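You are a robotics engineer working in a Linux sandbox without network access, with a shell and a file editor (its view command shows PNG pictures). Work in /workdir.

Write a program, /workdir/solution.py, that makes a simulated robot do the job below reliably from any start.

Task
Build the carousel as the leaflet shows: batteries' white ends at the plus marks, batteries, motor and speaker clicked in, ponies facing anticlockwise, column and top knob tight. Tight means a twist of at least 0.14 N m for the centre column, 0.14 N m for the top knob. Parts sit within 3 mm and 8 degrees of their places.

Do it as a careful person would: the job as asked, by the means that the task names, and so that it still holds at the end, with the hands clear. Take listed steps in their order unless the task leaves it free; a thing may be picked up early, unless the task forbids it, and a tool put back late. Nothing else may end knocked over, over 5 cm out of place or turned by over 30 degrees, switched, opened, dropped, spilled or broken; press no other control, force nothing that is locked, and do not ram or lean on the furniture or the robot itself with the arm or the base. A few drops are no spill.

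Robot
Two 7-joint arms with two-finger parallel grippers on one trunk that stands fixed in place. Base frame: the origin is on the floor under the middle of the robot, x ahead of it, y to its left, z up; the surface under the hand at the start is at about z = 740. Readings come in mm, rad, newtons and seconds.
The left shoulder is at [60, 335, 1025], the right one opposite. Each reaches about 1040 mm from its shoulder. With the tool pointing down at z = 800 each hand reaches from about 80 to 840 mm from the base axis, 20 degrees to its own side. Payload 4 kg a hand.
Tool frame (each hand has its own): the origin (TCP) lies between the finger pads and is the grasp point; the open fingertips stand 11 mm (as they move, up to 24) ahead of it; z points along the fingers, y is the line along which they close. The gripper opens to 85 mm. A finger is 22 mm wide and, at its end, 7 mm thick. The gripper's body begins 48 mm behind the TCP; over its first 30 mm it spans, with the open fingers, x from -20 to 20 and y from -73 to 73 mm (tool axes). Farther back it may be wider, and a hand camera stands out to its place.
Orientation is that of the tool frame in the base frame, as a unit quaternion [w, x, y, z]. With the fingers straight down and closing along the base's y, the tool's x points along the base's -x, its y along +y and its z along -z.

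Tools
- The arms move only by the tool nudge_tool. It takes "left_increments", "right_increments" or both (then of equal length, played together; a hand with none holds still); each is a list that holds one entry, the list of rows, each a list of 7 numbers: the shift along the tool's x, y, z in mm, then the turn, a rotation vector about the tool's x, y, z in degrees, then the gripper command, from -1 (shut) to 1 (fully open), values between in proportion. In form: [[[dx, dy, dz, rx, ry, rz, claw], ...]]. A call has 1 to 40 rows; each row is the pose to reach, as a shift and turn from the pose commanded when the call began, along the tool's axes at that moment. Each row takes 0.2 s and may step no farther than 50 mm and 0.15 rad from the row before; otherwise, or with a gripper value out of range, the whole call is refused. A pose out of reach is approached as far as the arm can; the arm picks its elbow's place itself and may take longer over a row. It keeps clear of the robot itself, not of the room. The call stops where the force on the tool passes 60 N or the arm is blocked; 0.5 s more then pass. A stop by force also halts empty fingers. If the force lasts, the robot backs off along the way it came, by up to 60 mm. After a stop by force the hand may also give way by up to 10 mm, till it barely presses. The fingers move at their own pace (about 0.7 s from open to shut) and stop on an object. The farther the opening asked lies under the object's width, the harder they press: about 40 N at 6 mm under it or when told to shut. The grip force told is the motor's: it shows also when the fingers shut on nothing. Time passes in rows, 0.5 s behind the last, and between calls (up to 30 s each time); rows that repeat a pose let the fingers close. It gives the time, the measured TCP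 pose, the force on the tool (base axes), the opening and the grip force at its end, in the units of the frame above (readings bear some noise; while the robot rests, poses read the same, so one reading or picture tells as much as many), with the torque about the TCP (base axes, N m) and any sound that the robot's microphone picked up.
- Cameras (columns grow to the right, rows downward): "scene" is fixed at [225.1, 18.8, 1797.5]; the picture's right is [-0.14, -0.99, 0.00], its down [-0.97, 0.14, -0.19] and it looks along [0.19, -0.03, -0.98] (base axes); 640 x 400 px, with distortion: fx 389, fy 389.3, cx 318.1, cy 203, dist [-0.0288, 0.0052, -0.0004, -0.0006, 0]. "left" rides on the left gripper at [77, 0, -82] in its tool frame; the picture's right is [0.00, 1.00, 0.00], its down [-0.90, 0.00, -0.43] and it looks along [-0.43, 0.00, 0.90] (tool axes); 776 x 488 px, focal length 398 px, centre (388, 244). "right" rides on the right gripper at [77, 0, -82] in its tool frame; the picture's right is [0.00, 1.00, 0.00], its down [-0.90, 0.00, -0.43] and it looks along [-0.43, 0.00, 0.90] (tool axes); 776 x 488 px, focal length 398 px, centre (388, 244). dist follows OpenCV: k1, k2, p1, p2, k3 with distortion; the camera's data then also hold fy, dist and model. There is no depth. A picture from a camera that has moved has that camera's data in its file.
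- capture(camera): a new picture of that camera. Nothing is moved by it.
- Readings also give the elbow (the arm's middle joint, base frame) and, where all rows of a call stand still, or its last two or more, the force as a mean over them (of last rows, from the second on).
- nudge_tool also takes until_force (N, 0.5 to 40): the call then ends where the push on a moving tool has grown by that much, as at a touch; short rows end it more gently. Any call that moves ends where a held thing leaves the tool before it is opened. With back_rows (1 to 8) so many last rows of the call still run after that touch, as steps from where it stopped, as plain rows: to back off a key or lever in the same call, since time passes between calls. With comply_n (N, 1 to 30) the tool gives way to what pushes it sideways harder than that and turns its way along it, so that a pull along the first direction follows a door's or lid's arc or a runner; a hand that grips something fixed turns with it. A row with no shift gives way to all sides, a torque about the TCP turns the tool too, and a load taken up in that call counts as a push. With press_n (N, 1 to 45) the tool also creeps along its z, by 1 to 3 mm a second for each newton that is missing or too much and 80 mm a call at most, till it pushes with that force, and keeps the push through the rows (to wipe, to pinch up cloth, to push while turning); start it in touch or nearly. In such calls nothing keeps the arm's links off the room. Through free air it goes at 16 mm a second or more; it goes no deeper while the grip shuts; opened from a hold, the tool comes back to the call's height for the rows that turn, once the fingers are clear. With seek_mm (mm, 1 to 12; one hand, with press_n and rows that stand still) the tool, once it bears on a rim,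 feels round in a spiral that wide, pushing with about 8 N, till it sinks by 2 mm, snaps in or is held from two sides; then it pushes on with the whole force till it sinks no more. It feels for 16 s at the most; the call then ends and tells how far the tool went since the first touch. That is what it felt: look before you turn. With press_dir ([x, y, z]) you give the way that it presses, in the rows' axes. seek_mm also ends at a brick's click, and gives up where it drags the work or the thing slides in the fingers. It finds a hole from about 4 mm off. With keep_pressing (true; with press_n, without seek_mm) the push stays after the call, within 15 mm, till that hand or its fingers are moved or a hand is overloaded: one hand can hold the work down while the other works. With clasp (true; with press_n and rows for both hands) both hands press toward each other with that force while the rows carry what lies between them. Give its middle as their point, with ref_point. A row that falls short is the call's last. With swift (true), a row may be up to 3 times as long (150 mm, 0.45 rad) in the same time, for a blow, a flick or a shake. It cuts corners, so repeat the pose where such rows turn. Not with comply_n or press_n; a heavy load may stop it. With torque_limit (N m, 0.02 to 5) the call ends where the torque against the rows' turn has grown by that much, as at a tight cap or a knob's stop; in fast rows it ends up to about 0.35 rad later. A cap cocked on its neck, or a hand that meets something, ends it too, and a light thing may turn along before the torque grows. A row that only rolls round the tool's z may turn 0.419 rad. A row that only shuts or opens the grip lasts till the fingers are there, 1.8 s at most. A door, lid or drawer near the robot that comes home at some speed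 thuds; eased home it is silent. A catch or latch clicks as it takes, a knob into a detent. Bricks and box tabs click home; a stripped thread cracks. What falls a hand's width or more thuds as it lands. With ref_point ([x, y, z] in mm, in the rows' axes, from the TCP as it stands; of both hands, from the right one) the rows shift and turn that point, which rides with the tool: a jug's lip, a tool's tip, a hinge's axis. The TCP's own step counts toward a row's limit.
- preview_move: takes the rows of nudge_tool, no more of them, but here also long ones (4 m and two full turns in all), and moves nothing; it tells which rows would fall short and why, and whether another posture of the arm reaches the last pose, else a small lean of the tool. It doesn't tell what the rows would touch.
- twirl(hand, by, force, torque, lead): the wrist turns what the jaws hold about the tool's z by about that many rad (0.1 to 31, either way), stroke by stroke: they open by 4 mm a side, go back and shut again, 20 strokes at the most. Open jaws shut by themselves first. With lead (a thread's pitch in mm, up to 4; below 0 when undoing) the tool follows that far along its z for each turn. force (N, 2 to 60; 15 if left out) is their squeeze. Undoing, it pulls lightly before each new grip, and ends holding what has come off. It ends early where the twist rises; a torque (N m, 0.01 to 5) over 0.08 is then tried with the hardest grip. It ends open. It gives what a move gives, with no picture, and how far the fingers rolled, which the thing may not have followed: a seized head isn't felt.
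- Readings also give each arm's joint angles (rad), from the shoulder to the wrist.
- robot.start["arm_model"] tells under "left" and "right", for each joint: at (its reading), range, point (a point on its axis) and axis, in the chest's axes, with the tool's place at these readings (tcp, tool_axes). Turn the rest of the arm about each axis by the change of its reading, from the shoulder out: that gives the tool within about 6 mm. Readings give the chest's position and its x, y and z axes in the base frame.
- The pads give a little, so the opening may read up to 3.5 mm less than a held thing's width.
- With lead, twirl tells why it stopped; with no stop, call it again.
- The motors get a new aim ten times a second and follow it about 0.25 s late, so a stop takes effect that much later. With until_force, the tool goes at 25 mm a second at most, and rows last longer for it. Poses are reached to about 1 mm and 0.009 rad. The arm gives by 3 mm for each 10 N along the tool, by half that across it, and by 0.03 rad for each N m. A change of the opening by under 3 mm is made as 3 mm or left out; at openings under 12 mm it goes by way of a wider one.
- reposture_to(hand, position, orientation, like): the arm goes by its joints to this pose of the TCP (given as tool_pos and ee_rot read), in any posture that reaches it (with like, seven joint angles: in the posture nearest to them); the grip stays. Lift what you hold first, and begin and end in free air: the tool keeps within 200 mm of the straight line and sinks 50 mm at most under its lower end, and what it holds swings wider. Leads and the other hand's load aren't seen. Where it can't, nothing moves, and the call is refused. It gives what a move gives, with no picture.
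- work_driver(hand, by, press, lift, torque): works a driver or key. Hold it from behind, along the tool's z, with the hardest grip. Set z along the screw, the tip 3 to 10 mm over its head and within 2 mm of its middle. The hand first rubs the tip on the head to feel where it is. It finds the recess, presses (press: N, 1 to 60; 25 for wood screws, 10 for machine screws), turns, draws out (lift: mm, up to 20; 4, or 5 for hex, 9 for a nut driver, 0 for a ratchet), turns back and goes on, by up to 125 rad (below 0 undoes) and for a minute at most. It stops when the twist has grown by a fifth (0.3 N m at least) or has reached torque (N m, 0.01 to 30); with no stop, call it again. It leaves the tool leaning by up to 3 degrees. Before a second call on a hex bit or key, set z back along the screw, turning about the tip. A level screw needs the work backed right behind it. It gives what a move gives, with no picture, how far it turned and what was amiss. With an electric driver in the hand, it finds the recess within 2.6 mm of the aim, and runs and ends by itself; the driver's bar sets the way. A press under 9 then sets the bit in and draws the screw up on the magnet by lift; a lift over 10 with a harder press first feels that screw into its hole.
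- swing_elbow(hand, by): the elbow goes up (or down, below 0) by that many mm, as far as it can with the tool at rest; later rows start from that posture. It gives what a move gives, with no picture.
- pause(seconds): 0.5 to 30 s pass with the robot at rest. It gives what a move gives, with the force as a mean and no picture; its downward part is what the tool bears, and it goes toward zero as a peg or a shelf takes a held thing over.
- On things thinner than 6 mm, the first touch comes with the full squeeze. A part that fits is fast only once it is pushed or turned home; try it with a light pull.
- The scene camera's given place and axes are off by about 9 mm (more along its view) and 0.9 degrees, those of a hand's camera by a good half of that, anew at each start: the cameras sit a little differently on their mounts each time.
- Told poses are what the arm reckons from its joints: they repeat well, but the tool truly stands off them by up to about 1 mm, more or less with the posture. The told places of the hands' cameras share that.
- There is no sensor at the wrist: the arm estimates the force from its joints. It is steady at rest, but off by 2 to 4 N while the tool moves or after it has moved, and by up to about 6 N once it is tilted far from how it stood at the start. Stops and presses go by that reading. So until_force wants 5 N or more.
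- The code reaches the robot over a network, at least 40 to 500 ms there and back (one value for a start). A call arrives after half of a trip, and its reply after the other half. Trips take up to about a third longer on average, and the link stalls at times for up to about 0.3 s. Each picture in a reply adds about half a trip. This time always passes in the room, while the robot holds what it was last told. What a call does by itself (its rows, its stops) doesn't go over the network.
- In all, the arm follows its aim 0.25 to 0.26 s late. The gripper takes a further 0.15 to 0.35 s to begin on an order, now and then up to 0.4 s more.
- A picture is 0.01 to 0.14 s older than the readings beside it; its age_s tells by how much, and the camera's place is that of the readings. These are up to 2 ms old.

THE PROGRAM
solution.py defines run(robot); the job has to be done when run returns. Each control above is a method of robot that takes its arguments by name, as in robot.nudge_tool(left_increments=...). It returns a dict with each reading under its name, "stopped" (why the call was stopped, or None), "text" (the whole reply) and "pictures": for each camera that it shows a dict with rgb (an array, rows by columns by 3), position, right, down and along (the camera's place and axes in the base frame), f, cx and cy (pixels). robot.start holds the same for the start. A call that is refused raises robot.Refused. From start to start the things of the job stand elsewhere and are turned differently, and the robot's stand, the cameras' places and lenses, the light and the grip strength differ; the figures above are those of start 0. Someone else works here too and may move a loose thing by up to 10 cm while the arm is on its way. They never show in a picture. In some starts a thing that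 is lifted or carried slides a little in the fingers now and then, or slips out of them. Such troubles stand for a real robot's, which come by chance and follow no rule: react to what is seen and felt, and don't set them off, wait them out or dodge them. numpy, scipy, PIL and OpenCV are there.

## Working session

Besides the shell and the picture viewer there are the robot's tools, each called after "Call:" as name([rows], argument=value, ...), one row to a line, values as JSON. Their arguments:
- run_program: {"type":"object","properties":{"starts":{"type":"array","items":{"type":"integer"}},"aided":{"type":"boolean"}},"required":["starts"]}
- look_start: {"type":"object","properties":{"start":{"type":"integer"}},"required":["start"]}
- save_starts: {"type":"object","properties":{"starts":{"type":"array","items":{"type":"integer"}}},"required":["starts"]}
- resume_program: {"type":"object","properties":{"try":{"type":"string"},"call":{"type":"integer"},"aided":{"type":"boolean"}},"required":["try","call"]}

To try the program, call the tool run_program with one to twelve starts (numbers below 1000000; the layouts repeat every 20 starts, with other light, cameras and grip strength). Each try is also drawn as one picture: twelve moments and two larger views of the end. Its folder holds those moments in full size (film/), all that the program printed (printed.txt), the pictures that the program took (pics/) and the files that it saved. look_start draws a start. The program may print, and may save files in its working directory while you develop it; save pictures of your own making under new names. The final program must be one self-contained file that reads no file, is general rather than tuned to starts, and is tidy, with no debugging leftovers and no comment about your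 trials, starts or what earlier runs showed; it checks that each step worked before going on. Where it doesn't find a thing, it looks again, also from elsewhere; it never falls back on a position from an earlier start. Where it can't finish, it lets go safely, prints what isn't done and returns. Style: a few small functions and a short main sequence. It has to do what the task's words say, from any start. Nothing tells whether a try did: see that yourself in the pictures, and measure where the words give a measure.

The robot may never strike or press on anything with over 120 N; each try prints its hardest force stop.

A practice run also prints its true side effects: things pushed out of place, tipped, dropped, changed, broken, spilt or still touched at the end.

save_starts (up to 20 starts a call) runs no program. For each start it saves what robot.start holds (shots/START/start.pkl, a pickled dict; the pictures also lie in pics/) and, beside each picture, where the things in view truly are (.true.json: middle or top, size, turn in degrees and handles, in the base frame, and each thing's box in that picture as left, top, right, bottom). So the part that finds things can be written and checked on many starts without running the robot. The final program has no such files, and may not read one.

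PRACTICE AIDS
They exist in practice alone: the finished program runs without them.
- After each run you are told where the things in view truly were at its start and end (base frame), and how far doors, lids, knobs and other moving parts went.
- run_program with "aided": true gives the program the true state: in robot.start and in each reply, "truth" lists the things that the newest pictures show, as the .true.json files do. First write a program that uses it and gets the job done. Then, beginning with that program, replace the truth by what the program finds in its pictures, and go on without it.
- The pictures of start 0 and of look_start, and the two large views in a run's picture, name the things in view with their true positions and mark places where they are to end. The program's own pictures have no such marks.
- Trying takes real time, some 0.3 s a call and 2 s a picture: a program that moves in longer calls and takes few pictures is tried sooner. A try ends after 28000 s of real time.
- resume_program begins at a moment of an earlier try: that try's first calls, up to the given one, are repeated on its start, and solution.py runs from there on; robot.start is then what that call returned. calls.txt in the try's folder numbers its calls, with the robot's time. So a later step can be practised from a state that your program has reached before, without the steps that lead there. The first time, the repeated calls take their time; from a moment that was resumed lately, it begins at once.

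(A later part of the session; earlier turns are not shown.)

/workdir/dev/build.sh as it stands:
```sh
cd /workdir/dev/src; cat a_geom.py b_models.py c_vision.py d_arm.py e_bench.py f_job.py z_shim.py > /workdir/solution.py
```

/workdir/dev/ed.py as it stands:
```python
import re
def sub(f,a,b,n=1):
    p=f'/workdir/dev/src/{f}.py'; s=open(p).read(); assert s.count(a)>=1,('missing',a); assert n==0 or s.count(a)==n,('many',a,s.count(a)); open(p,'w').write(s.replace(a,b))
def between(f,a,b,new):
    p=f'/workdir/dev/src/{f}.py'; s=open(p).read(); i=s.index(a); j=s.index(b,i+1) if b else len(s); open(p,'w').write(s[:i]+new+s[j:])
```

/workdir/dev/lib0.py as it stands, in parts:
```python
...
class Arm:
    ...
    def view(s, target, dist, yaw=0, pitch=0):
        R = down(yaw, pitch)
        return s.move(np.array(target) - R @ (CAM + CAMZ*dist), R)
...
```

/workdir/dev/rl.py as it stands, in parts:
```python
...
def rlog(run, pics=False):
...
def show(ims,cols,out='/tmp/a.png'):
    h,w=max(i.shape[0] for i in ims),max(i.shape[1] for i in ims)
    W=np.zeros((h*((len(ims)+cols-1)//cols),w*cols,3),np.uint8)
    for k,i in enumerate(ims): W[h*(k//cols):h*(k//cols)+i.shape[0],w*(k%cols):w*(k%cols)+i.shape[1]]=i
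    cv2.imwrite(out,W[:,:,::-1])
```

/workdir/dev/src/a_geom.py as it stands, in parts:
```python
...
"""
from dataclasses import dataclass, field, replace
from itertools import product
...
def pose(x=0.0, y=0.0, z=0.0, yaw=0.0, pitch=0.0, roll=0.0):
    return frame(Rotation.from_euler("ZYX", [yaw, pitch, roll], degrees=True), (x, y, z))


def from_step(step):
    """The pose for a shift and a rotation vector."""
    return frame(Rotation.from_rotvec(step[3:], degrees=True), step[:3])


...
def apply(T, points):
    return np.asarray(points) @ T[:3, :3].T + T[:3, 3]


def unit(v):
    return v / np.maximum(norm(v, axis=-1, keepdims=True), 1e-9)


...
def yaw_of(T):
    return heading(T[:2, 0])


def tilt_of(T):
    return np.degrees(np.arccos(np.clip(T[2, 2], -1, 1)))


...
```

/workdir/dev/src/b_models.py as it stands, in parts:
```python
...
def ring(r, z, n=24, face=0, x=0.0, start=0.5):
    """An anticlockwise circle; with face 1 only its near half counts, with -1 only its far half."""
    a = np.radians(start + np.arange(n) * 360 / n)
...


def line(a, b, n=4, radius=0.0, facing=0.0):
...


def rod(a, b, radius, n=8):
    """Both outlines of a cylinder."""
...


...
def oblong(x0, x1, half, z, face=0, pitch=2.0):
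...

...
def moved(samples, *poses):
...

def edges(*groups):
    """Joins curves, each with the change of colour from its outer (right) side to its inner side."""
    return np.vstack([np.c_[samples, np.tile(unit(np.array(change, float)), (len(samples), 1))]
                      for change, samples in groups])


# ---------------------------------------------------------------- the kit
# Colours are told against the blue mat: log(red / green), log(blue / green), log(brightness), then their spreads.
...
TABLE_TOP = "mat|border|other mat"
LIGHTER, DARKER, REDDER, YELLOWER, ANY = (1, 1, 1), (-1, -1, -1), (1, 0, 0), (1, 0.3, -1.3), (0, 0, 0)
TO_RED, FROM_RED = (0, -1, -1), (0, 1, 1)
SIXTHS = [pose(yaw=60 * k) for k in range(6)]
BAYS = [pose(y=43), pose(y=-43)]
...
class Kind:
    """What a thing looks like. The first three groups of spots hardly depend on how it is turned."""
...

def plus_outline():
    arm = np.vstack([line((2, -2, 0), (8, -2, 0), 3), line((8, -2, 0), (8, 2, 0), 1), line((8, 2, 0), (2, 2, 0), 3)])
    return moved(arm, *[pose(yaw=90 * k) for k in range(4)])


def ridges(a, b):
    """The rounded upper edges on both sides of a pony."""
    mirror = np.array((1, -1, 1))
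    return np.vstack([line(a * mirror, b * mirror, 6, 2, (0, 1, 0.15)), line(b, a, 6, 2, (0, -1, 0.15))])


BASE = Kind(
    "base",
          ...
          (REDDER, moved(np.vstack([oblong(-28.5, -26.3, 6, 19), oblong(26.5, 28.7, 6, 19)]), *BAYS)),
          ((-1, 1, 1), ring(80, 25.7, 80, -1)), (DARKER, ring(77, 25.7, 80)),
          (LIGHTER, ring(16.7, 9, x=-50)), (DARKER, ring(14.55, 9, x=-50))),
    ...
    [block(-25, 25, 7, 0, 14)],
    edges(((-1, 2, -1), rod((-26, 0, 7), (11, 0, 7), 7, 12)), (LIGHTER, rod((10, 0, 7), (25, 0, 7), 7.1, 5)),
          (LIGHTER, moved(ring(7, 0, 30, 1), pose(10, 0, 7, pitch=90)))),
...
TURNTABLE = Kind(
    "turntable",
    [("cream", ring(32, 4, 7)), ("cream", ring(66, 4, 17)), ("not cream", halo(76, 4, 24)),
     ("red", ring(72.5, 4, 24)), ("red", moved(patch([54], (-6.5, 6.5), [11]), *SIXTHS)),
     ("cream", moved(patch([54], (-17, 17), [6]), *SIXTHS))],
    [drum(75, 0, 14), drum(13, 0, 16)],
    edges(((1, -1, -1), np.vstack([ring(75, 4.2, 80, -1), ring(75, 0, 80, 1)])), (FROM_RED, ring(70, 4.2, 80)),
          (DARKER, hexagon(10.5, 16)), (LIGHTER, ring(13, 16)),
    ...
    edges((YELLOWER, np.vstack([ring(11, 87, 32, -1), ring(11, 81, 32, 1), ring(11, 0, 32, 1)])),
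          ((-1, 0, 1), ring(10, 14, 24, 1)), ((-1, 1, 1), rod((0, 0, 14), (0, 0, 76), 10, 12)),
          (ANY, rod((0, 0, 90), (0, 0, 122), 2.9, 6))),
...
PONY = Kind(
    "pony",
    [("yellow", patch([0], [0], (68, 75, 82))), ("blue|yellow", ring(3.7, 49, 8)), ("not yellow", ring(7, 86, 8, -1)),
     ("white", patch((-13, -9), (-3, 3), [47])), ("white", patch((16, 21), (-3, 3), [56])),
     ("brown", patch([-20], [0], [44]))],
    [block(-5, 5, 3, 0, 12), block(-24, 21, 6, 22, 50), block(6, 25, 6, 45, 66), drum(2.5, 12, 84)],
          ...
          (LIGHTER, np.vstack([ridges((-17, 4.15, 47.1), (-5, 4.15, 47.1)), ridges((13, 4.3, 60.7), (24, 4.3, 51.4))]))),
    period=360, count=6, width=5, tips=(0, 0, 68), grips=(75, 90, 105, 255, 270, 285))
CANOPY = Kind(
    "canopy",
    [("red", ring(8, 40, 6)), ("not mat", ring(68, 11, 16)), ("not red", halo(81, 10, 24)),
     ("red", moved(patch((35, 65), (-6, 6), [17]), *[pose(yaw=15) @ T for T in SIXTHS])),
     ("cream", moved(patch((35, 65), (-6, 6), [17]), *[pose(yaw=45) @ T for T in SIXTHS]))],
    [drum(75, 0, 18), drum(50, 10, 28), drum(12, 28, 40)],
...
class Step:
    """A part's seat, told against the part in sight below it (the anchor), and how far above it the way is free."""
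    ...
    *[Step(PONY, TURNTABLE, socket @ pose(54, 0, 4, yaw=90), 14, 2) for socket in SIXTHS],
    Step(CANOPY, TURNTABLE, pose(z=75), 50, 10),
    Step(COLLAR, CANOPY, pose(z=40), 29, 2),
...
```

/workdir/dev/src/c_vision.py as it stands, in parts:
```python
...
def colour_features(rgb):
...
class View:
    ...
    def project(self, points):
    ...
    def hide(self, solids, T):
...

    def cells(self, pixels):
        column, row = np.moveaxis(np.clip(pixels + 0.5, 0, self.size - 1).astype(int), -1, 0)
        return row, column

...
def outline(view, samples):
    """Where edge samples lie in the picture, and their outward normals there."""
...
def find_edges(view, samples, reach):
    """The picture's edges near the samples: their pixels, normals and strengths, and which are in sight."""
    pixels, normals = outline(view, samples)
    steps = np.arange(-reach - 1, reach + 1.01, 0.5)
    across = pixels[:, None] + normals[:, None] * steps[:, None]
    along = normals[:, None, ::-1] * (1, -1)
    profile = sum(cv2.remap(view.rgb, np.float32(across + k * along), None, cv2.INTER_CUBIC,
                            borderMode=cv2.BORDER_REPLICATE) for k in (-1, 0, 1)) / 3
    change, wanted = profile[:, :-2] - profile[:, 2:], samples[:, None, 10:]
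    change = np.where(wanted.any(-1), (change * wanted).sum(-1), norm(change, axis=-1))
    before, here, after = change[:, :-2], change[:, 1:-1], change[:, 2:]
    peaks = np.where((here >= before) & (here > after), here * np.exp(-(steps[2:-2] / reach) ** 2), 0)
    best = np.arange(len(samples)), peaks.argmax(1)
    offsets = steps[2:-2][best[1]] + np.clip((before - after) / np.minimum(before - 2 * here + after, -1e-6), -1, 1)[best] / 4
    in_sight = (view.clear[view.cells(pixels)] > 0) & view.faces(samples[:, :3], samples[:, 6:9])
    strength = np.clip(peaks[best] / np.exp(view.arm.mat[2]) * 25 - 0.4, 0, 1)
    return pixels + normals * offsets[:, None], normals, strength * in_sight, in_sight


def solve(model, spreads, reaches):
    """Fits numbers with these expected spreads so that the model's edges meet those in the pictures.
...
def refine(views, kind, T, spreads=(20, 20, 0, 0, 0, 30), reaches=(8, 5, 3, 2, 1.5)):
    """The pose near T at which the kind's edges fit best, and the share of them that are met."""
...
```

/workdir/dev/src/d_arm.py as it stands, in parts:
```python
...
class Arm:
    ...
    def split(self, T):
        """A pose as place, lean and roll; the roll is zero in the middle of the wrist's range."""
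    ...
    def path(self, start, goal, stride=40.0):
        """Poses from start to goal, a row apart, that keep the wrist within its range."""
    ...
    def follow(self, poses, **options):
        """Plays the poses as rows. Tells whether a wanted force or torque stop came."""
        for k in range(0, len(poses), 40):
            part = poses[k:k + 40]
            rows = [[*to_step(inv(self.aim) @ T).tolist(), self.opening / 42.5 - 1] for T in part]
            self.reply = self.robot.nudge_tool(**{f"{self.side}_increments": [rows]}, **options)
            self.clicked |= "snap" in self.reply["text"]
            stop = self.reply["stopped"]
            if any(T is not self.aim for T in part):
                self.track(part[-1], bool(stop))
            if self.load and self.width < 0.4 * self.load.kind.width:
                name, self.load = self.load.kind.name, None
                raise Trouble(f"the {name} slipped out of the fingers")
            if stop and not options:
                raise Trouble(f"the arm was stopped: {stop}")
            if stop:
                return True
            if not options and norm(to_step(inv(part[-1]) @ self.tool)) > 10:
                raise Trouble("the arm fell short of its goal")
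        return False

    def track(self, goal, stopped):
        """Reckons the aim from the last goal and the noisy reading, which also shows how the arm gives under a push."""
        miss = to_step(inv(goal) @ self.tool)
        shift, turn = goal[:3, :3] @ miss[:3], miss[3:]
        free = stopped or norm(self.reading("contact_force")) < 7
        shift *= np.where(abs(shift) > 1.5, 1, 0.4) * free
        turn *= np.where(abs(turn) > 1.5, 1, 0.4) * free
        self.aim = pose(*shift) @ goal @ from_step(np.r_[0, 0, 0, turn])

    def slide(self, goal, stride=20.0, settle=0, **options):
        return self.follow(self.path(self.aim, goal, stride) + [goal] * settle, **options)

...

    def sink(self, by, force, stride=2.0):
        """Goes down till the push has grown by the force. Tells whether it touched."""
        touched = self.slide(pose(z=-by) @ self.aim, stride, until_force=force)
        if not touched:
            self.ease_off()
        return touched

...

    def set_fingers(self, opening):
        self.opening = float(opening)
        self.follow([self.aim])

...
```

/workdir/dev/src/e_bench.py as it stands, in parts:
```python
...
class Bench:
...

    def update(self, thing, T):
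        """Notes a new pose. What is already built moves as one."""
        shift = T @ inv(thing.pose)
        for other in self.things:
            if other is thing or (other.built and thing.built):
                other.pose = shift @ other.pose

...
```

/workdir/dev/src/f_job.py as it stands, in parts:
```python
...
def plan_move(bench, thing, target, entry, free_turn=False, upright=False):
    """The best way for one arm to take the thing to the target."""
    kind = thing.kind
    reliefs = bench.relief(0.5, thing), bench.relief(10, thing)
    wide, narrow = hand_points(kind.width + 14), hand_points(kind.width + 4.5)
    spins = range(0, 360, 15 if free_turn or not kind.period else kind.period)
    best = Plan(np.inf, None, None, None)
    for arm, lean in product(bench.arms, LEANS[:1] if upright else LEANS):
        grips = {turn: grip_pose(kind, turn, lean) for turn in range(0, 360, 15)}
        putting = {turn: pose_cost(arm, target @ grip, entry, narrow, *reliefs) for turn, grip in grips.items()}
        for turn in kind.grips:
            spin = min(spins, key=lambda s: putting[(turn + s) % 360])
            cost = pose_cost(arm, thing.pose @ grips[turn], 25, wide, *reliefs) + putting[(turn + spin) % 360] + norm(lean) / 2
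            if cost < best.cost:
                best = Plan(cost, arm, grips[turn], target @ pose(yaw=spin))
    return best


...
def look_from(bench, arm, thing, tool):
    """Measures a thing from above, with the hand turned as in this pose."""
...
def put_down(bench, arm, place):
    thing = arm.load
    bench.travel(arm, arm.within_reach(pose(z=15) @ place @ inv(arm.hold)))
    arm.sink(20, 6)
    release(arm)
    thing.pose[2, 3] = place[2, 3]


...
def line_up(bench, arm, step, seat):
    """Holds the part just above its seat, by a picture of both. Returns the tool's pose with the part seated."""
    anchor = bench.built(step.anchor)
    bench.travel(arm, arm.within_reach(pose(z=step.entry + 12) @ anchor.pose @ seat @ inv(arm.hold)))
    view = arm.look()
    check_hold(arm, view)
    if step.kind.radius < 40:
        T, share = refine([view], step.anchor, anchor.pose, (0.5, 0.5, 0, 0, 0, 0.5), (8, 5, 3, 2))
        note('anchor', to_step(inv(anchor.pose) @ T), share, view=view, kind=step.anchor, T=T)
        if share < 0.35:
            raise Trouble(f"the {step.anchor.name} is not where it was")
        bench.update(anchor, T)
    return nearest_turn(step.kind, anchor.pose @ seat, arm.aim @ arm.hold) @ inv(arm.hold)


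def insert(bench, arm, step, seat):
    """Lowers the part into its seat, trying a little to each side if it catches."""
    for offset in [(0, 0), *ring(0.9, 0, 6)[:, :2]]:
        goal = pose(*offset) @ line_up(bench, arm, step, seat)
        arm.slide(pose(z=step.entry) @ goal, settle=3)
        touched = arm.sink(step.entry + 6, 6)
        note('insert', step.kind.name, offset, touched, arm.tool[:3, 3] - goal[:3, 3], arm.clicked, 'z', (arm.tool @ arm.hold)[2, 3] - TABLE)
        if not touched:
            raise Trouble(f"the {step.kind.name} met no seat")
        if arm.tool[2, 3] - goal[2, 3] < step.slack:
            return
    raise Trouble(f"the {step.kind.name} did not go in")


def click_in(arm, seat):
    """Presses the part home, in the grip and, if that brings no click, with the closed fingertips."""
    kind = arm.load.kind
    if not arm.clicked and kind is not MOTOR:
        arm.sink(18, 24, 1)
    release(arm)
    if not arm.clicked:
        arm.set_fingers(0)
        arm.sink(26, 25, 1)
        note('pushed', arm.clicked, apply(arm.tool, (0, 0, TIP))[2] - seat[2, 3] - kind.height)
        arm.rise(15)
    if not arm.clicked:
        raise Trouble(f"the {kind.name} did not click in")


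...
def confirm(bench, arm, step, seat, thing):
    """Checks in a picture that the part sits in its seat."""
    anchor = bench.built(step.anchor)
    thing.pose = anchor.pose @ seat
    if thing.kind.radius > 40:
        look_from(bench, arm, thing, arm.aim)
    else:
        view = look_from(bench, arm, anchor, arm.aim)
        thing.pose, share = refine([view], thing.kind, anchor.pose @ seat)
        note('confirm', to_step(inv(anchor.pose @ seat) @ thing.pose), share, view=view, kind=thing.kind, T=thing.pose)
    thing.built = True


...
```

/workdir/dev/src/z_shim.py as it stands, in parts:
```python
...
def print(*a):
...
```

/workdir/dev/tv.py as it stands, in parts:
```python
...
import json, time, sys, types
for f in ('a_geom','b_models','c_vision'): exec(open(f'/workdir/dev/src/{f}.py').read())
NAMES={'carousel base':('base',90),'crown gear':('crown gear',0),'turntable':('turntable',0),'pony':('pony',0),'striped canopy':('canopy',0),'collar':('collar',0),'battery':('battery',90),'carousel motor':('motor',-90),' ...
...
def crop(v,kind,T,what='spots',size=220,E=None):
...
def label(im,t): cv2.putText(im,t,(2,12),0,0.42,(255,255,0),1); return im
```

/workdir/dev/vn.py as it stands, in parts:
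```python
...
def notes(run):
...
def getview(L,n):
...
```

View /tmp/a.png

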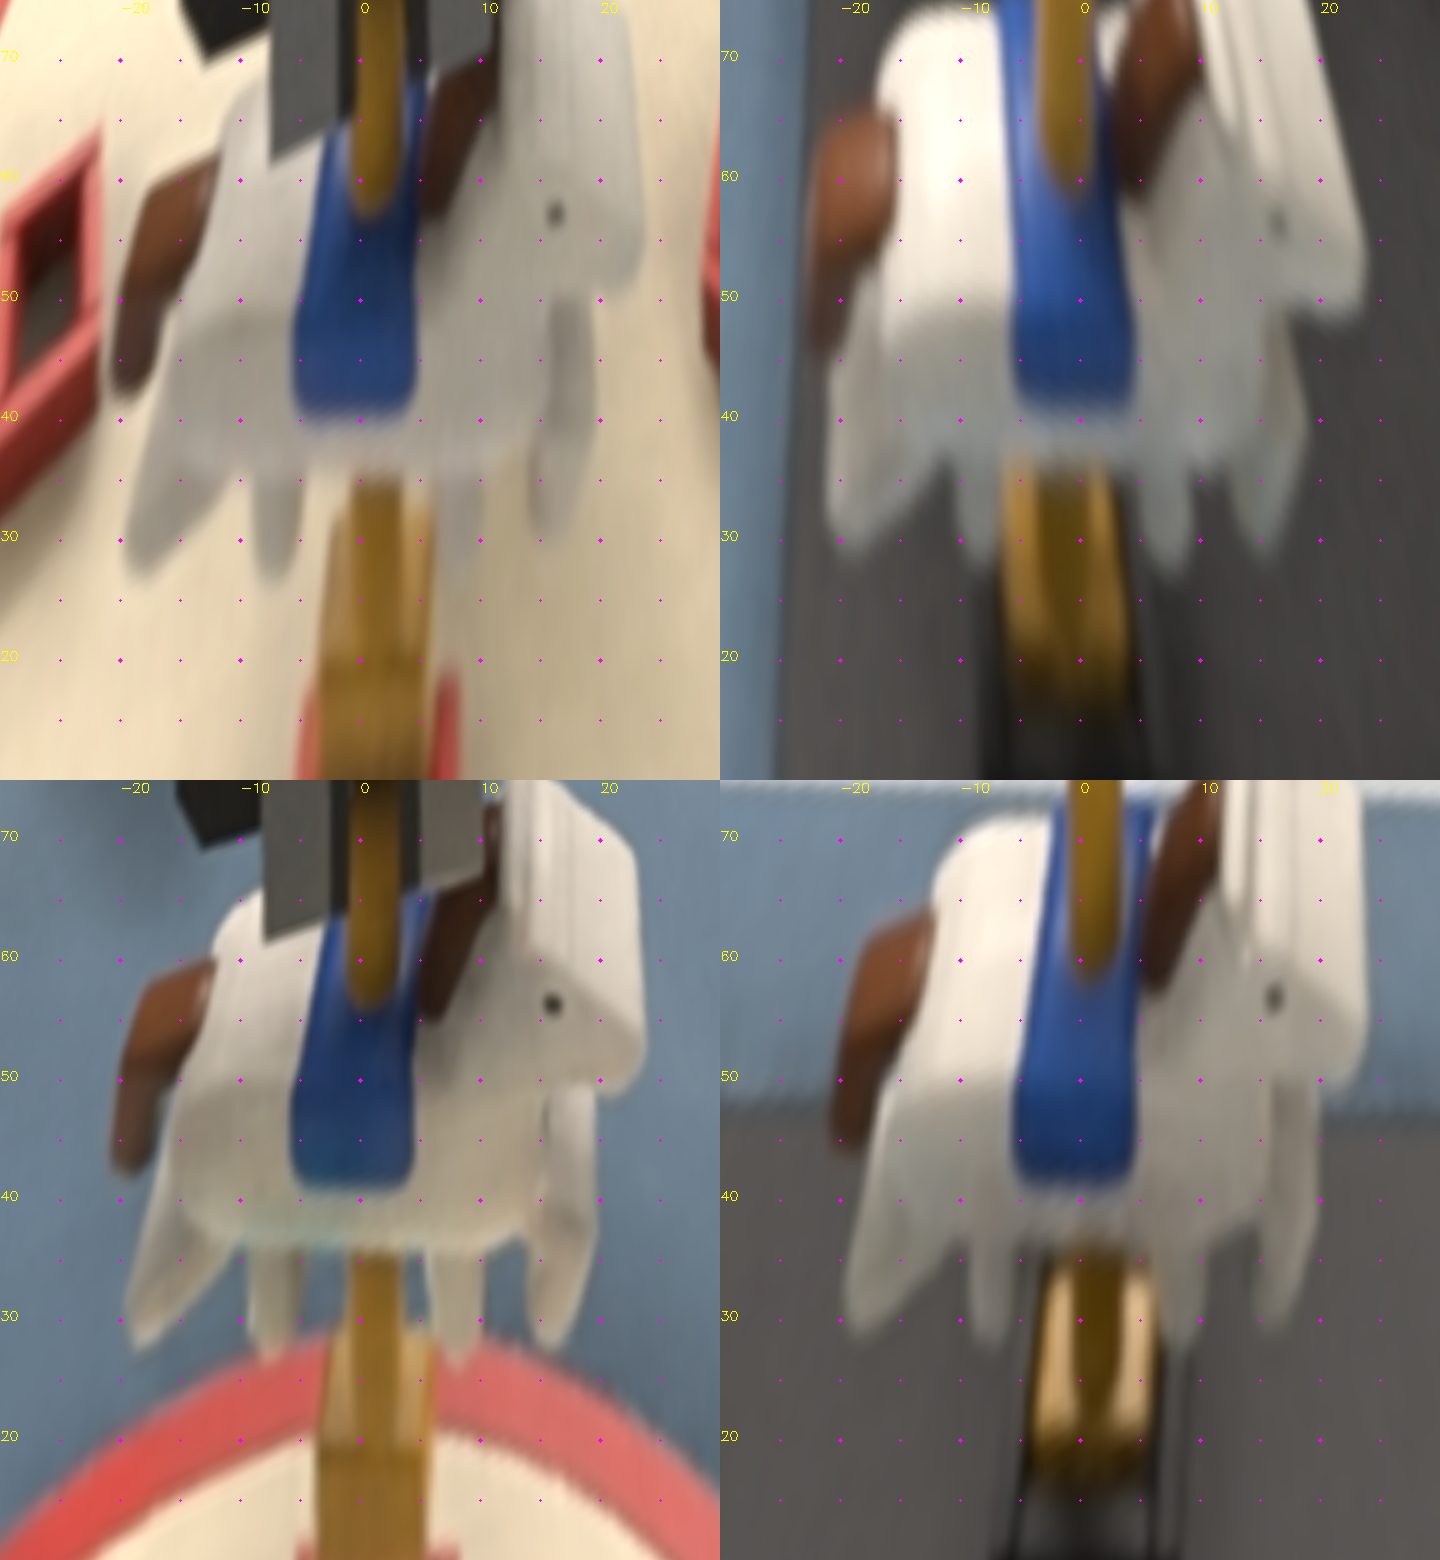

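```bash
cd /workdir/dev; cp -r src src_015; python3 - <<'E'
from ed import *
import re
between('b_models','def edges(*groups):','# ---------------------------------------------------------------- the kit','')
sub('b_models','''LIGHTER, DARKER, REDDER, YELLOWER, ANY = (1, 1, 1), (-1, -1, -1), (1, 0, 0), (1, 0.3, -1.3), (0, 0, 0)
TO_RED, FROM_RED = (0, -1, -1), (0, 1, 1)
''','''# How red, green, blue, log(red / green) and log(blue / green) change across an edge.
CHANGES = {
    "any": (0, 0, 0, 0, 0),
    "lighter": (1, 1, 1, 0, 0),
    "darker": (-1, -1, -1, 0, 0),
    "to red": (0, -1, -1, 0, 0),
    "from red": (0, 1, 1, 0, 0),
    "to teal": (-1, 1, 1, 0, 0),
    "from teal": (1, 0, 0, 0, 0),
    "to green": (-1, 2, -1, 0, 0),
    "to brown": (0, 0, 0, 1, 0),
    "to yellow": (0, 0, 0, 0, -1),
    "from yellow": (0, 0, 0, 0, 1),
}
''')
p='src/b_models.py'; s=open(p).read()
for a,b in (('LIGHTER','"lighter"'),('DARKER','"darker"'),('REDDER','"from teal"'),('YELLOWER','"to yellow"'),('(ANY','("any"'),('TO_RED','"to red"'),('FROM_RED','"from red"'),('(-1, 1, 1), r','"to teal", r'),('(-1, 2, -1), r','"to green", r'),('(1, -1, -1), np','"to brown", np'),('(-1, 0, 1), r','"from yellow", r')):
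    assert a in s,a
    s=s.replace(a,b)
open(p,'w').write(s)
sub('b_models','def plus_outline():','''def edges(*groups):
    """Joins curves, each with the change of colour from its outer (right) side to its inner side."""
    return np.vstack([np.c_[samples, np.tile(unit(CHANGES[change]), (len(samples), 1))] for change, samples in groups])


def plus_outline():''')
between('b_models','def ridges(a, b):','BASE = Kind(','''def flanks(*curves):
    """Curves as they are seen from a pony's right side, and their mirror images for its left side."""
    right = np.vstack(curves)
    right[:, 6:9] = (0, -1, 0)
    return np.vstack([right, right * (1, -1, 1, -1, 1, -1, 1, -1, 1, 1)])


''')
between('b_models','''    edges(("to yellow", np.vstack([ring(2.5, 84''','''    period=360, count=6''','''    edges(("to yellow", np.vstack([ring(2.5, 84, 12, -1), rod((0, 0, 50), (0, 0, 85), 2.5, 8)])),
          ("to yellow", oblong(-5, 5, 3, 0, 1, 1.1)),
          ("to yellow", flanks(line((5, -3, 0), (5, -1, 12)), line((-5, -1, 12), (-5, -3, 0)))),
          ("darker", np.vstack([line((4.25, -6, 49), (4.25, 6, 49)), line((-5.4, 6, 49), (-5.4, -6, 49))])),
          ("darker", flanks(line((-5, -6, 40.7), (4, -6, 40.7), 5))),
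          ("darker", flanks(moved(ring(0.7, 56.5, 8), pose(16, -6)))),
          ("lighter", flanks(line((-5, 4.15, 47.1), (-17, 4.15, 47.1), 6, 2))),
          ("any", flanks(line((24, 4.3, 51.4), (13, 4.3, 60.7), 6, 2))),
          ("to brown", flanks(line((-17, 2, 46.7), (-22, 2, 45), 5))),
          ("to brown", flanks(line((-22.7, -2, 34.8), (-20.3, -2, 34.8), 3))),
          ("to brown", flanks(line((-22, 2, 44), (-22, -2, 44), 3)))),
''')
sub('c_vision','''    change, wanted = profile[:, :-2] - profile[:, 2:], samples[:, None, 10:]
''','''    profile = np.dstack([profile / np.exp(view.arm.mat[2]), colour_features(np.maximum(profile, 0))[..., :2] * 0.7])
    change, wanted = profile[:, :-2] - profile[:, 2:], samples[:, None, 10:]
''')
sub('c_vision','peaks[best] / np.exp(view.arm.mat[2]) * 25','peaks[best] * 25')
E
cat > pfit.py <<'E'
import sys; sys.path.insert(0,'/workdir/dev')
import tv
from vn import *
src=open('/workdir/dev/src/b_models.py').read()
G={}
def edges2(*groups):
    e=edges(*groups); G[len(e)]=np.concatenate([[i]*len(s) for i,(c,s) in enumerate(groups)]); return e
ns=dict(globals()); exec(src.replace('    edges((','    edges2(('),ns)
gid=G[len(PONY.edges)]
ims=[]; R=[]
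for run in sys.argv[1].split(','):
    L=rlog(run); prev=None
    for n in notes(run):
        if n[5]=='pony' and ('sight' in n[0] or 'hold' in n[0]):
            v=getview(L,n); T=n[6]; tr=L[n[1]][2].get('truth',[])
            t=min([t for t in tr if t['name']==n[5]],key=lambda t:norm(np.array(t['centre'])-apply(T,(0,0,42))))
            if 'hold' in n[0]:
                T=pose(*apply(T,(0,0,75)),yaw_of(T))@pose(z=-75)
                f=lambda s:T@pose(z=75)@from_step(s)@pose(z=-75)
                s,share=solve(lambda s:[(v,moved(PONY.edges,f(s)))],(1,3,0.15,1,0.5,5),(8,5,3,2)); T=f(s)
            else: T,share=refine([v],PONY,T)
            S=moved(PONY.edges,T); q,nn,st,ins=find_edges(v,S,2.5); d=((q-outline(v,S)[0])*nn).sum(1)
            r=[np.median(d[(gid==g)&(st>0.3)]) if ((gid==g)&(st>0.3)).any() else np.nan for g in range(gid.max()+1)]; R.append(r)
            print(run[-2:],n[0][:10],np.round(apply(T,(0,0,42))-t['centre'],1)[:2],'yaw %.1f'%((yaw_of(T)-t['yaw']+180)%360-180),'tilt %.1f'%tilt_of(T),t['tilt'],'%.2f'%share,np.round(r,1))
            ims.append(label(crop(v,PONY,T,'edges',370),n[0][:12]))
print(np.nanmedian(R,0))
show(ims[:12],4)
E
python3 pfit.py 015_start1,015_start3
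```

```text
t1  227 sight [-1.   0.3] yaw 0.7 tilt 0.0 0 0.56 [ 0.3  nan  0.6 -0.2  0.  -0.2  0.1 -0.2  1.5  0.2  2.7]
t1  235 hold  [-0.3 -0.8] yaw 1.8 tilt 0.3 1 0.61 [-2.2  0.2 -0.2 -0.3 -0.3 -0.5  nan -2.2 -0.5 -1.1 -0.1]
t1  245 sight [-0.3  0.5] yaw 0.7 tilt 0.0 0 0.57 [ 0.3  0.1  1.1 -1.3  0.5 -0.4 -0.   0.1  0.5  0.5 -0. ]
t1  253 hold  [-1.4 -0.1] yaw -0.7 tilt 1.9 1 0.74 [-0.5 -0.3 -0.1 -0.2 -0.2 -0.5 -1.1 -1.8 -0.1 -0.2  1.1]
t1  263 sight [-0.3  0.3] yaw 0.8 tilt 0.0 0 0.57 [ 0.4  nan  1.5 -1.3  0.3 -0.2  0.   0.   0.4  0.4  0.2]
t1  271 hold  [-0.7 -0.8] yaw -1.1 tilt 1.7 0 0.70 [-0.6 -0.1 -0.6  0.1 -0.2 -0.4  nan -2.  -0.3 -0.5  0.8]
t1  276 hold  [-1.   0.1] yaw -0.9 tilt 3.3 2 0.70 [-0.7 -0.3 -0.8  0.5 -0.2 -0.2  nan -2.1 -0.4 -0.3  1.4]
t1  281 hold  [-1. -0.] yaw -1.0 tilt 4.6 3 0.68 [-0.7 -0.4 -0.8  0.7 -0.2 -0.3  nan -2.2 -0.6 -0.4  1.1]
t1  286 hold  [ 0.1 -1.2] yaw -3.6 tilt 1.4 4 0.33 [-1.1  nan -1.2  0.4 -0.5 -0.3  0.4 -0.   nan  nan  1. ]
t1  291 hold  [ 0.2 -2.1] yaw -4.7 tilt 1.5 4 0.32 [-1.1  nan -0.6  0.2 -1.5 -0.3  0.   0.2  0.7  nan  0.6]
t1  296 hold  [ 0.4 -4.1] yaw -9.3 tilt 0.6 5 0.25 [-0.6  nan  nan -0.5 -1.3 -0.4  nan  1.1  nan  nan -0.4]
t1  301 hold  [ 1.8 -6.2] yaw -13.0 tilt 0.8 6 0.22 [-0.2  nan  nan  1.2  0.3 -0.2 -1.3  2.7  nan  nan  nan]
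t3  207 sight [0.6 0.1] yaw 0.6 tilt 0.0 0 0.58 [-1.1 -0.3  1.   0.  -0.1 -0.4  0.2 -0.6 -0.1 -0.1  1. ]
t3  215 hold  [-0.4 -0.7] yaw 0.4 tilt 0.6 0 0.67 [ nan  0.1 -0.8  0.2 -0.7 -0.2 -0.6 -1.  -0.2 -0.9  0.9]
t3  224 sight [ 0.1 -0.6] yaw 0.9 tilt 0.0 0 0.63 [-0.1 -0.3  0.8  0.3  0.1 -0.3  0.1 -0.4  0.3  0.6  0.8]
t3  232 hold  [ 0.7 -0.7] yaw 0.9 tilt 0.4 0 0.70 [ 0.2  0.  -0.8 -0.  -0.7 -0.3  nan -0.9 -0.6 -0.3 -0.2]
t3  241 sight [ 0.1 -0.2] yaw 0.5 tilt 0.0 0 0.56 [-1.1 -1.   1.1  0.1 -0.3 -0.   0.4 -0.6 -0.2 -0.1  0.3]
t3  249 hold  [0.3 0.1] yaw -0.0 tilt 1.6 0 0.76 [-0.1 -0.1 -0.4 -0.  -0.3 -0.3  nan -1.6 -0.6 -0.2 -0.4]
t3  254 hold  [0.1 0.3] yaw -0.2 tilt 2.7 1 0.75 [-0.2 -0.2 -0.8 -0.1 -0.2 -0.2  nan -1.4 -0.6 -0.3 -0.5]
t3  259 hold  [ 0.3 -0.1] yaw -0.8 tilt 3.1 2 0.74 [-0.3 -0.2 -0.8 -0.1 -0.2 -0.4  nan -1.5 -0.5 -0.2 -0.4]
t3  264 hold  [-0.4  0.4] yaw 0.2 tilt 4.0 3 0.71 [-0.6 -0.3 -1.  -0.2 -0.1 -0.4  nan -1.4 -0.5 -0.3 -0.4]
t3  269 hold  [0.2 0.1] yaw 0.2 tilt 4.2 3 0.68 [-1.1 -0.7 -1.  -0.2 -0.2 -0.4  nan -1.4 -0.5 -0.3 -0.5]
t3  274 hold  [2.9 2.4] yaw -8.3 tilt 0.2 4 0.41 [ 0.1  nan -0.9  0.1  0.2 -0.5 -0.   0.3  nan  nan  nan]
t3  284 sight [ 0.1 -0.6] yaw 0.6 tilt 0.0 0 0.61 [-0.4 -0.6  1.   0.2  0.  -0.   0.2 -0.5 -0.3 -0.2  0.5]
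t3  292 hold  [-1.  -0.1] yaw 0.5 tilt 0.3 0 0.73 [-0.6  0.1 -0.1 -0.2 -0.7 -0.4  nan -0.9 -0.4 -0.6  0.1]
t3  302 sight [-1.3  0.2] yaw 1.2 tilt 0.0 0 0.65 [-0.1 -0.4  1.1 -0.7 -0.1 -0.6  0.3 -0.1 -0.2 -0.1  1. ]
t3  310 hold  [-0.1 -0.5] yaw 2.7 tilt 1.3 0 0.65 [ nan -0.3 -0.9 -0.1 -0.2 -0.6  nan -2.  -0.4 -0.4 -0.3]
[-0.49 -0.29 -0.59 -0.04 -0.18 -0.35  0.05 -0.91 -0.34 -0.25  0.28]
```

View /tmp/a.png

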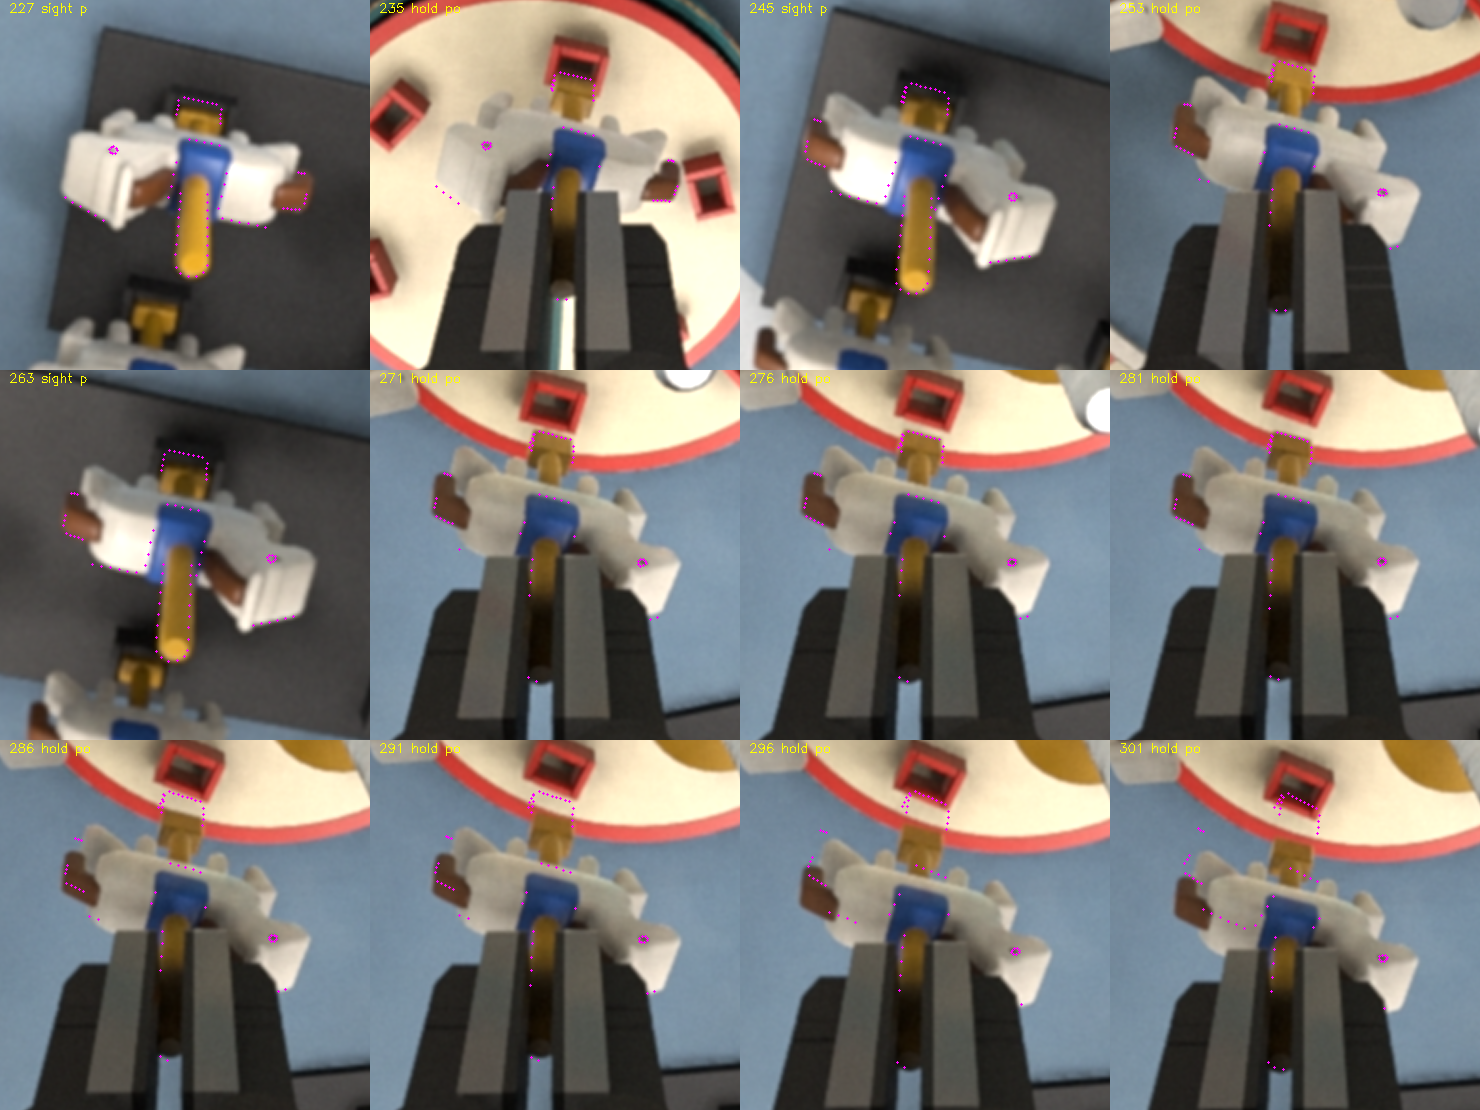

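```bash
cd /workdir/dev; cat > /tmp/p.py <<'E'
import sys; sys.path.insert(0,'/workdir/dev')
from vn import *
ims=[]
for run,ids in (('015_start1',(235,253,271,301)),('015_start3',(215,232,249,292))):
    L=rlog(run)
    for i in ids:
        p=list(L[i][2]['pictures'].values())[0]; im=rgb(p)
        n=[n for n in notes(run) if n[1]==i and 'hold' in n[0]][0]; v=getview(L,n); c=v.project(apply(n[6],(0,0,8))).astype(int)
        ims.append(label(cv2.resize(im[c[1]-30:c[1]+30,c[0]-30:c[0]+30],(360,360),interpolation=cv2.INTER_CUBIC),f'{i} {c}'))
show(ims,4)
E
python3 /tmp/p.py
```

```text
(no output)
```

View /tmp/a.png

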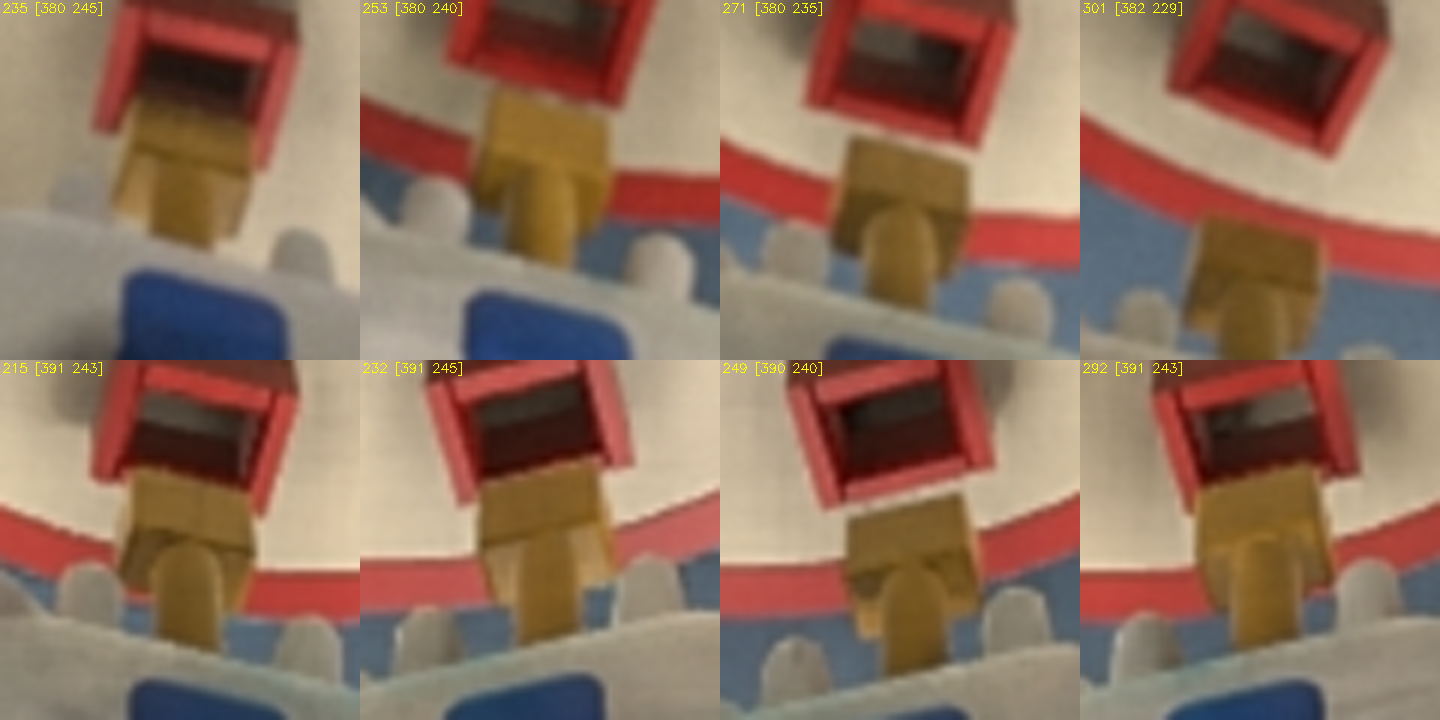

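```bash
cd /workdir/dev; python3 - <<'E'
from ed import *
between('c_vision','    profile = np.dstack([profile /','    before, here, after','''    profile = np.dstack([profile / np.exp(view.arm.mat[2]), colour_features(np.maximum(profile, 0))[..., :2]])
    light, hue = np.split(profile[:, :-2] - profile[:, 2:], [3], axis=-1)
    wanted_light, wanted_hue = np.split(samples[:, None, 10:], [3], axis=-1)
    change = np.where(wanted_light.any(-1), (light * wanted_light).sum(-1), norm(light, axis=-1))
    change *= np.where(wanted_hue.any(-1), np.clip((hue * wanted_hue).sum(-1) / 0.07, 0, 1), 1)
''')
E
sed -i 's/(1,3,0.15,1,0.5,5),(8,5,3,2)/(1,3,0.15,2,0.5,5),(14,8,5,3,2)/' pfit.py; python3 pfit.py 015_start1,015_start3
```

```text
t1  227 sight [-1.1  0.4] yaw 0.5 tilt 0.0 0 0.74 [ 0.3  0.2  0.5 -0.4  0.1 -0.3  0.   0.1  0.7  1.4  1.2]
t1  235 hold  [ 0.6 -1.1] yaw -1.0 tilt 4.8 1 0.62 [-1.1  0.1  0.3 -0.4 -2.1 -0.4  nan -0.5 -0.1 -1.4  1.2]
t1  245 sight [0.2 0.1] yaw 1.0 tilt 0.0 0 0.73 [ 0.3  0.1  0.5 -0.   0.1 -0.3  0.2 -0.   0.3  0.5  1.4]
t1  253 hold  [-1.5 -0.3] yaw -0.3 tilt 0.9 1 0.78 [ 0.  -0.   0.1 -0.3 -0.6 -0.5 -1.2 -1.2 -0.3 -0.4  0.9]
t1  263 sight [ 0.2 -0. ] yaw 0.9 tilt 0.0 0 0.71 [ 0.4  nan  0.2 -0.2 -0.  -0.2  0.2 -0.1  0.5  0.4  1.5]
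t1  271 hold  [-0.5 -0.8] yaw -1.0 tilt 1.3 0 0.81 [ 0.1 -0.1 -0.3 -0.4 -0.2 -0.3  nan -1.8  0.1  0.2  0.9]
t1  276 hold  [-0.7  0.1] yaw -0.9 tilt 2.9 2 0.78 [ 0.2  0.  -0.5 -0.  -0.4 -0.3  nan -1.6  0.1  0.   1.1]
t1  281 hold  [-0.7 -0.1] yaw -0.9 tilt 4.2 3 0.74 [ 0.3 -0.1 -0.5  0.  -0.3 -0.3  nan -1.8  0.1  0.1  1. ]
t1  286 hold  [-0.5  0.5] yaw -1.1 tilt 4.7 4 0.72 [ 0.7 -0.2 -0.5 -0.  -0.3 -0.3  nan -1.8 -0.   0.   1.1]
t1  291 hold  [-0.7 -0.3] yaw -0.6 tilt 4.4 4 0.66 [ 0.2 -0.2 -0.8  0.  -0.6 -0.2  nan -1.1  0.  -0.   1. ]
t1  296 hold  [-0.4 -1.1] yaw 1.6 tilt 0.1 5 0.34 [-0.1  nan -1.1 -0.9 -2.5 -0.3  nan  1.   0.3 -2.1  0.2]
t1  301 hold  [ 0.2 -2.2] yaw 2.8 tilt 1.9 6 0.35 [ 0.7  0.6  nan -0.5 -0.1 -0.   nan  1.2  0.3 -2.6  0.9]
t3  207 sight [0.6 0.2] yaw 0.3 tilt 0.0 0 0.70 [-0.2  0.3  1.1 -0.3 -0.  -0.4  0.1 -0.4  0.2  0.2  1. ]
t3  215 hold  [-0.4 -0.6] yaw 0.5 tilt 0.3 0 0.73 [-2.   0.1 -0.1  0.1 -0.6 -0.2 -0.7 -1.2  0.  -0.   1.5]
t3  224 sight [ 0.2 -0.4] yaw 0.5 tilt 0.0 0 0.73 [ 0.2  1.1  0.6 -0.2 -0.1 -0.3  0.3 -0.2  0.3  0.5  0.2]
t3  232 hold  [ 0.5 -0.5] yaw 0.0 tilt 1.1 0 0.79 [ 1.6 -0.1  0.1 -0.1 -0.3 -0.4  nan -1.5 -0.1  0.2  0.2]
t3  241 sight [0.2 0. ] yaw 0.3 tilt 0.0 0 0.73 [-0.4  0.7  0.7 -0.2 -0.3 -0.3  0.4 -0.5  0.1  0.1  0.3]
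t3  249 hold  [0.4 0.2] yaw -0.2 tilt 1.3 0 0.81 [ 0.1 -0.1 -0.1 -0.  -0.4 -0.5  nan -1.8 -0.1  0.3 -0. ]
t3  254 hold  [0.2 0.3] yaw -0.4 tilt 2.4 1 0.79 [ 0.1 -0.2 -0.6 -0.1 -0.4 -0.3  nan -1.5 -0.1  0.2 -0. ]
t3  259 hold  [ 0.4 -0.1] yaw -0.9 tilt 2.7 2 0.79 [ 0.1 -0.  -0.7 -0.1 -0.3 -0.5  nan -1.6 -0.1  0.2 -0. ]
t3  264 hold  [-0.4  0.5] yaw 0.2 tilt 3.7 3 0.77 [-0.2 -0.  -0.6 -0.3 -0.4 -0.5  nan -1.4 -0.   0.2  0. ]
t3  269 hold  [0.4 0.2] yaw 0.2 tilt 3.9 3 0.74 [-0.4 -0.4 -0.7 -0.3 -0.6 -0.4  nan -1.2 -0.1 -0.  -0.1]
t3  274 hold  [0.3 0.3] yaw 0.9 tilt 2.2 4 0.59 [ nan -0.4 -0.8 -0.5 -1.2 -0.6  nan -0.5 -0.3 -0.3  0.1]
t3  284 sight [ 0.2 -0.3] yaw 0.1 tilt 0.0 0 0.73 [ 0.2  1.4  1.9 -0.2 -0.1 -0.3  0.5 -0.4 -0.1  0.1  0.4]
t3  292 hold  [-1.  -0.1] yaw 0.1 tilt 0.2 0 0.78 [-0.1  0.1  0.2 -0.2 -0.6 -0.4  nan -1.2 -0.   0.1  0.5]
t3  302 sight [-1.2 -0.2] yaw 0.4 tilt 0.0 0 0.75 [ 0.  -0.3  0.7 -0.1  0.1 -0.2 -0.  -0.1  0.3  1.6  1. ]
t3  310 hold  [-0.1 -0.5] yaw 2.5 tilt 1.1 0 0.78 [ 0.2 -0.1 -0.4 -0.1 -0.2 -0.6  nan -1.8 -0.1  0.2 -0.2]
[ 0.13 -0.03 -0.08 -0.19 -0.33 -0.32  0.15 -1.16  0.01  0.14  0.86]
```

```bash
cd /workdir/dev; python3 - <<'E'
from ed import *
between('b_models','''    edges(("to yellow", np.vstack([ring(2.5, 84''','''    period=360, count=6''','''    edges(("to yellow", np.vstack([ring(2.5, 84, 12, -1), rod((0, 0, 50), (0, 0, 85), 2.5), oblong(-5, 5, 3, 0, 1, 0.8)])),
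          ("to yellow", flanks(line((5, -3, 0), (5, -1, 12)), line((-5, -1, 12), (-5, -3, 0)))),
          ("darker", np.vstack([line((4.2, -6, 49), (4.2, 6, 49)), line((-5.35, 6, 49), (-5.35, -6, 49))])),
          ("darker", flanks(line((-5, -6, 40.9), (4, -6, 40.9), 5), moved(ring(0.6, 56.5, 8), pose(16, -6)))),
          ("lighter", flanks(line((-5, 4.15, 47.1), (-17, 4.15, 47.1), 6, 2))),
          ("to brown", flanks(line((-17, 2, 46.7), (-22, 2, 45), 5), line((-22.3, 2, 44), (-22.3, -2, 44), 3),
                              line((-22.7, -2, 34.8), (-20.3, -2, 34.8), 3)))),
''')
sub('a_geom','from dataclasses import dataclass, field, replace','from copy import copy\nfrom dataclasses import dataclass, replace')
sub('c_vision','''    def cells(self, pixels):''','''    def behind(self, things):
        """The same picture, leaving out what these things cover."""
        view = copy(self)
        view.clear = self.clear.copy()
        for thing in things:
            view.hide(thing.kind.solids, thing.pose)
        return view

    def cells(self, pixels):''')
sub('d_arm','''            if any(T is not self.aim for T in part):
                self.track(part[-1], bool(stop))
''','''            if any(T is not self.aim for T in part):
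                self.aim = part[-1] if options and not stop else self.tool
''')
between('d_arm','    def track(self','    def slide(self','')
between('d_arm','    def sink(self','    def set_fingers','''    def sink(self, goal, force, stride=2.0):
        """Goes down toward the goal till the push has grown by the force, and eases off. Tells whether it touched."""
        touched = self.slide(goal, stride, until_force=force)
        if not touched:
            self.slide(self.tool)
        return touched

''')
sub('f_job','arm.sink(20, 6)','arm.sink(pose(z=-20) @ arm.aim, 6)')
sub('f_job','arm.sink(step.entry + 6, 6)','arm.sink(pose(z=-9) @ goal, 6 if step.fastening else 10)')
sub('f_job','arm.sink(18, 24, 1)','arm.sink(pose(z=-18) @ arm.aim, 24, 1)')
sub('f_job','arm.sink(26, 25, 1)','arm.sink(pose(z=-26) @ arm.aim, 25, 1)')
sub('e_bench','''        kind = thing.kind
        for guess in self.guesses''','''        kind, view = thing.kind, view.behind(self.above(thing))
        for guess in self.guesses''')
sub('e_bench','''    def update(self, thing, T):''','''    def above(self, thing):
        """The parts that are built on top of this one."""
        return [other for other in self.things if thing.built and other.built and other.pose[2, 3] > thing.pose[2, 3]]

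    def update(self, thing, T):''')
sub('f_job','refine([view], step.anchor, anchor.pose,','refine([view.behind(bench.above(anchor))], step.anchor, anchor.pose,')
sub('f_job','''    thing.pose = anchor.pose @ seat
    if thing.kind.radius > 40:
        look_from(bench, arm, thing, arm.aim)
    else:
''','''    thing.pose, thing.built = anchor.pose @ seat, True
    if thing.kind.radius > 40:
        look_from(bench, arm, thing, arm.aim)
    else:
''')
sub('b_models','Step(CANOPY, TURNTABLE, pose(z=75), 50, 10)','Step(CANOPY, TURNTABLE, pose(z=75, yaw=30), 50, 10)')
E
sh build.sh; ls /workdir/runs/003_start0/pics | wc -l
```

```text
174
```

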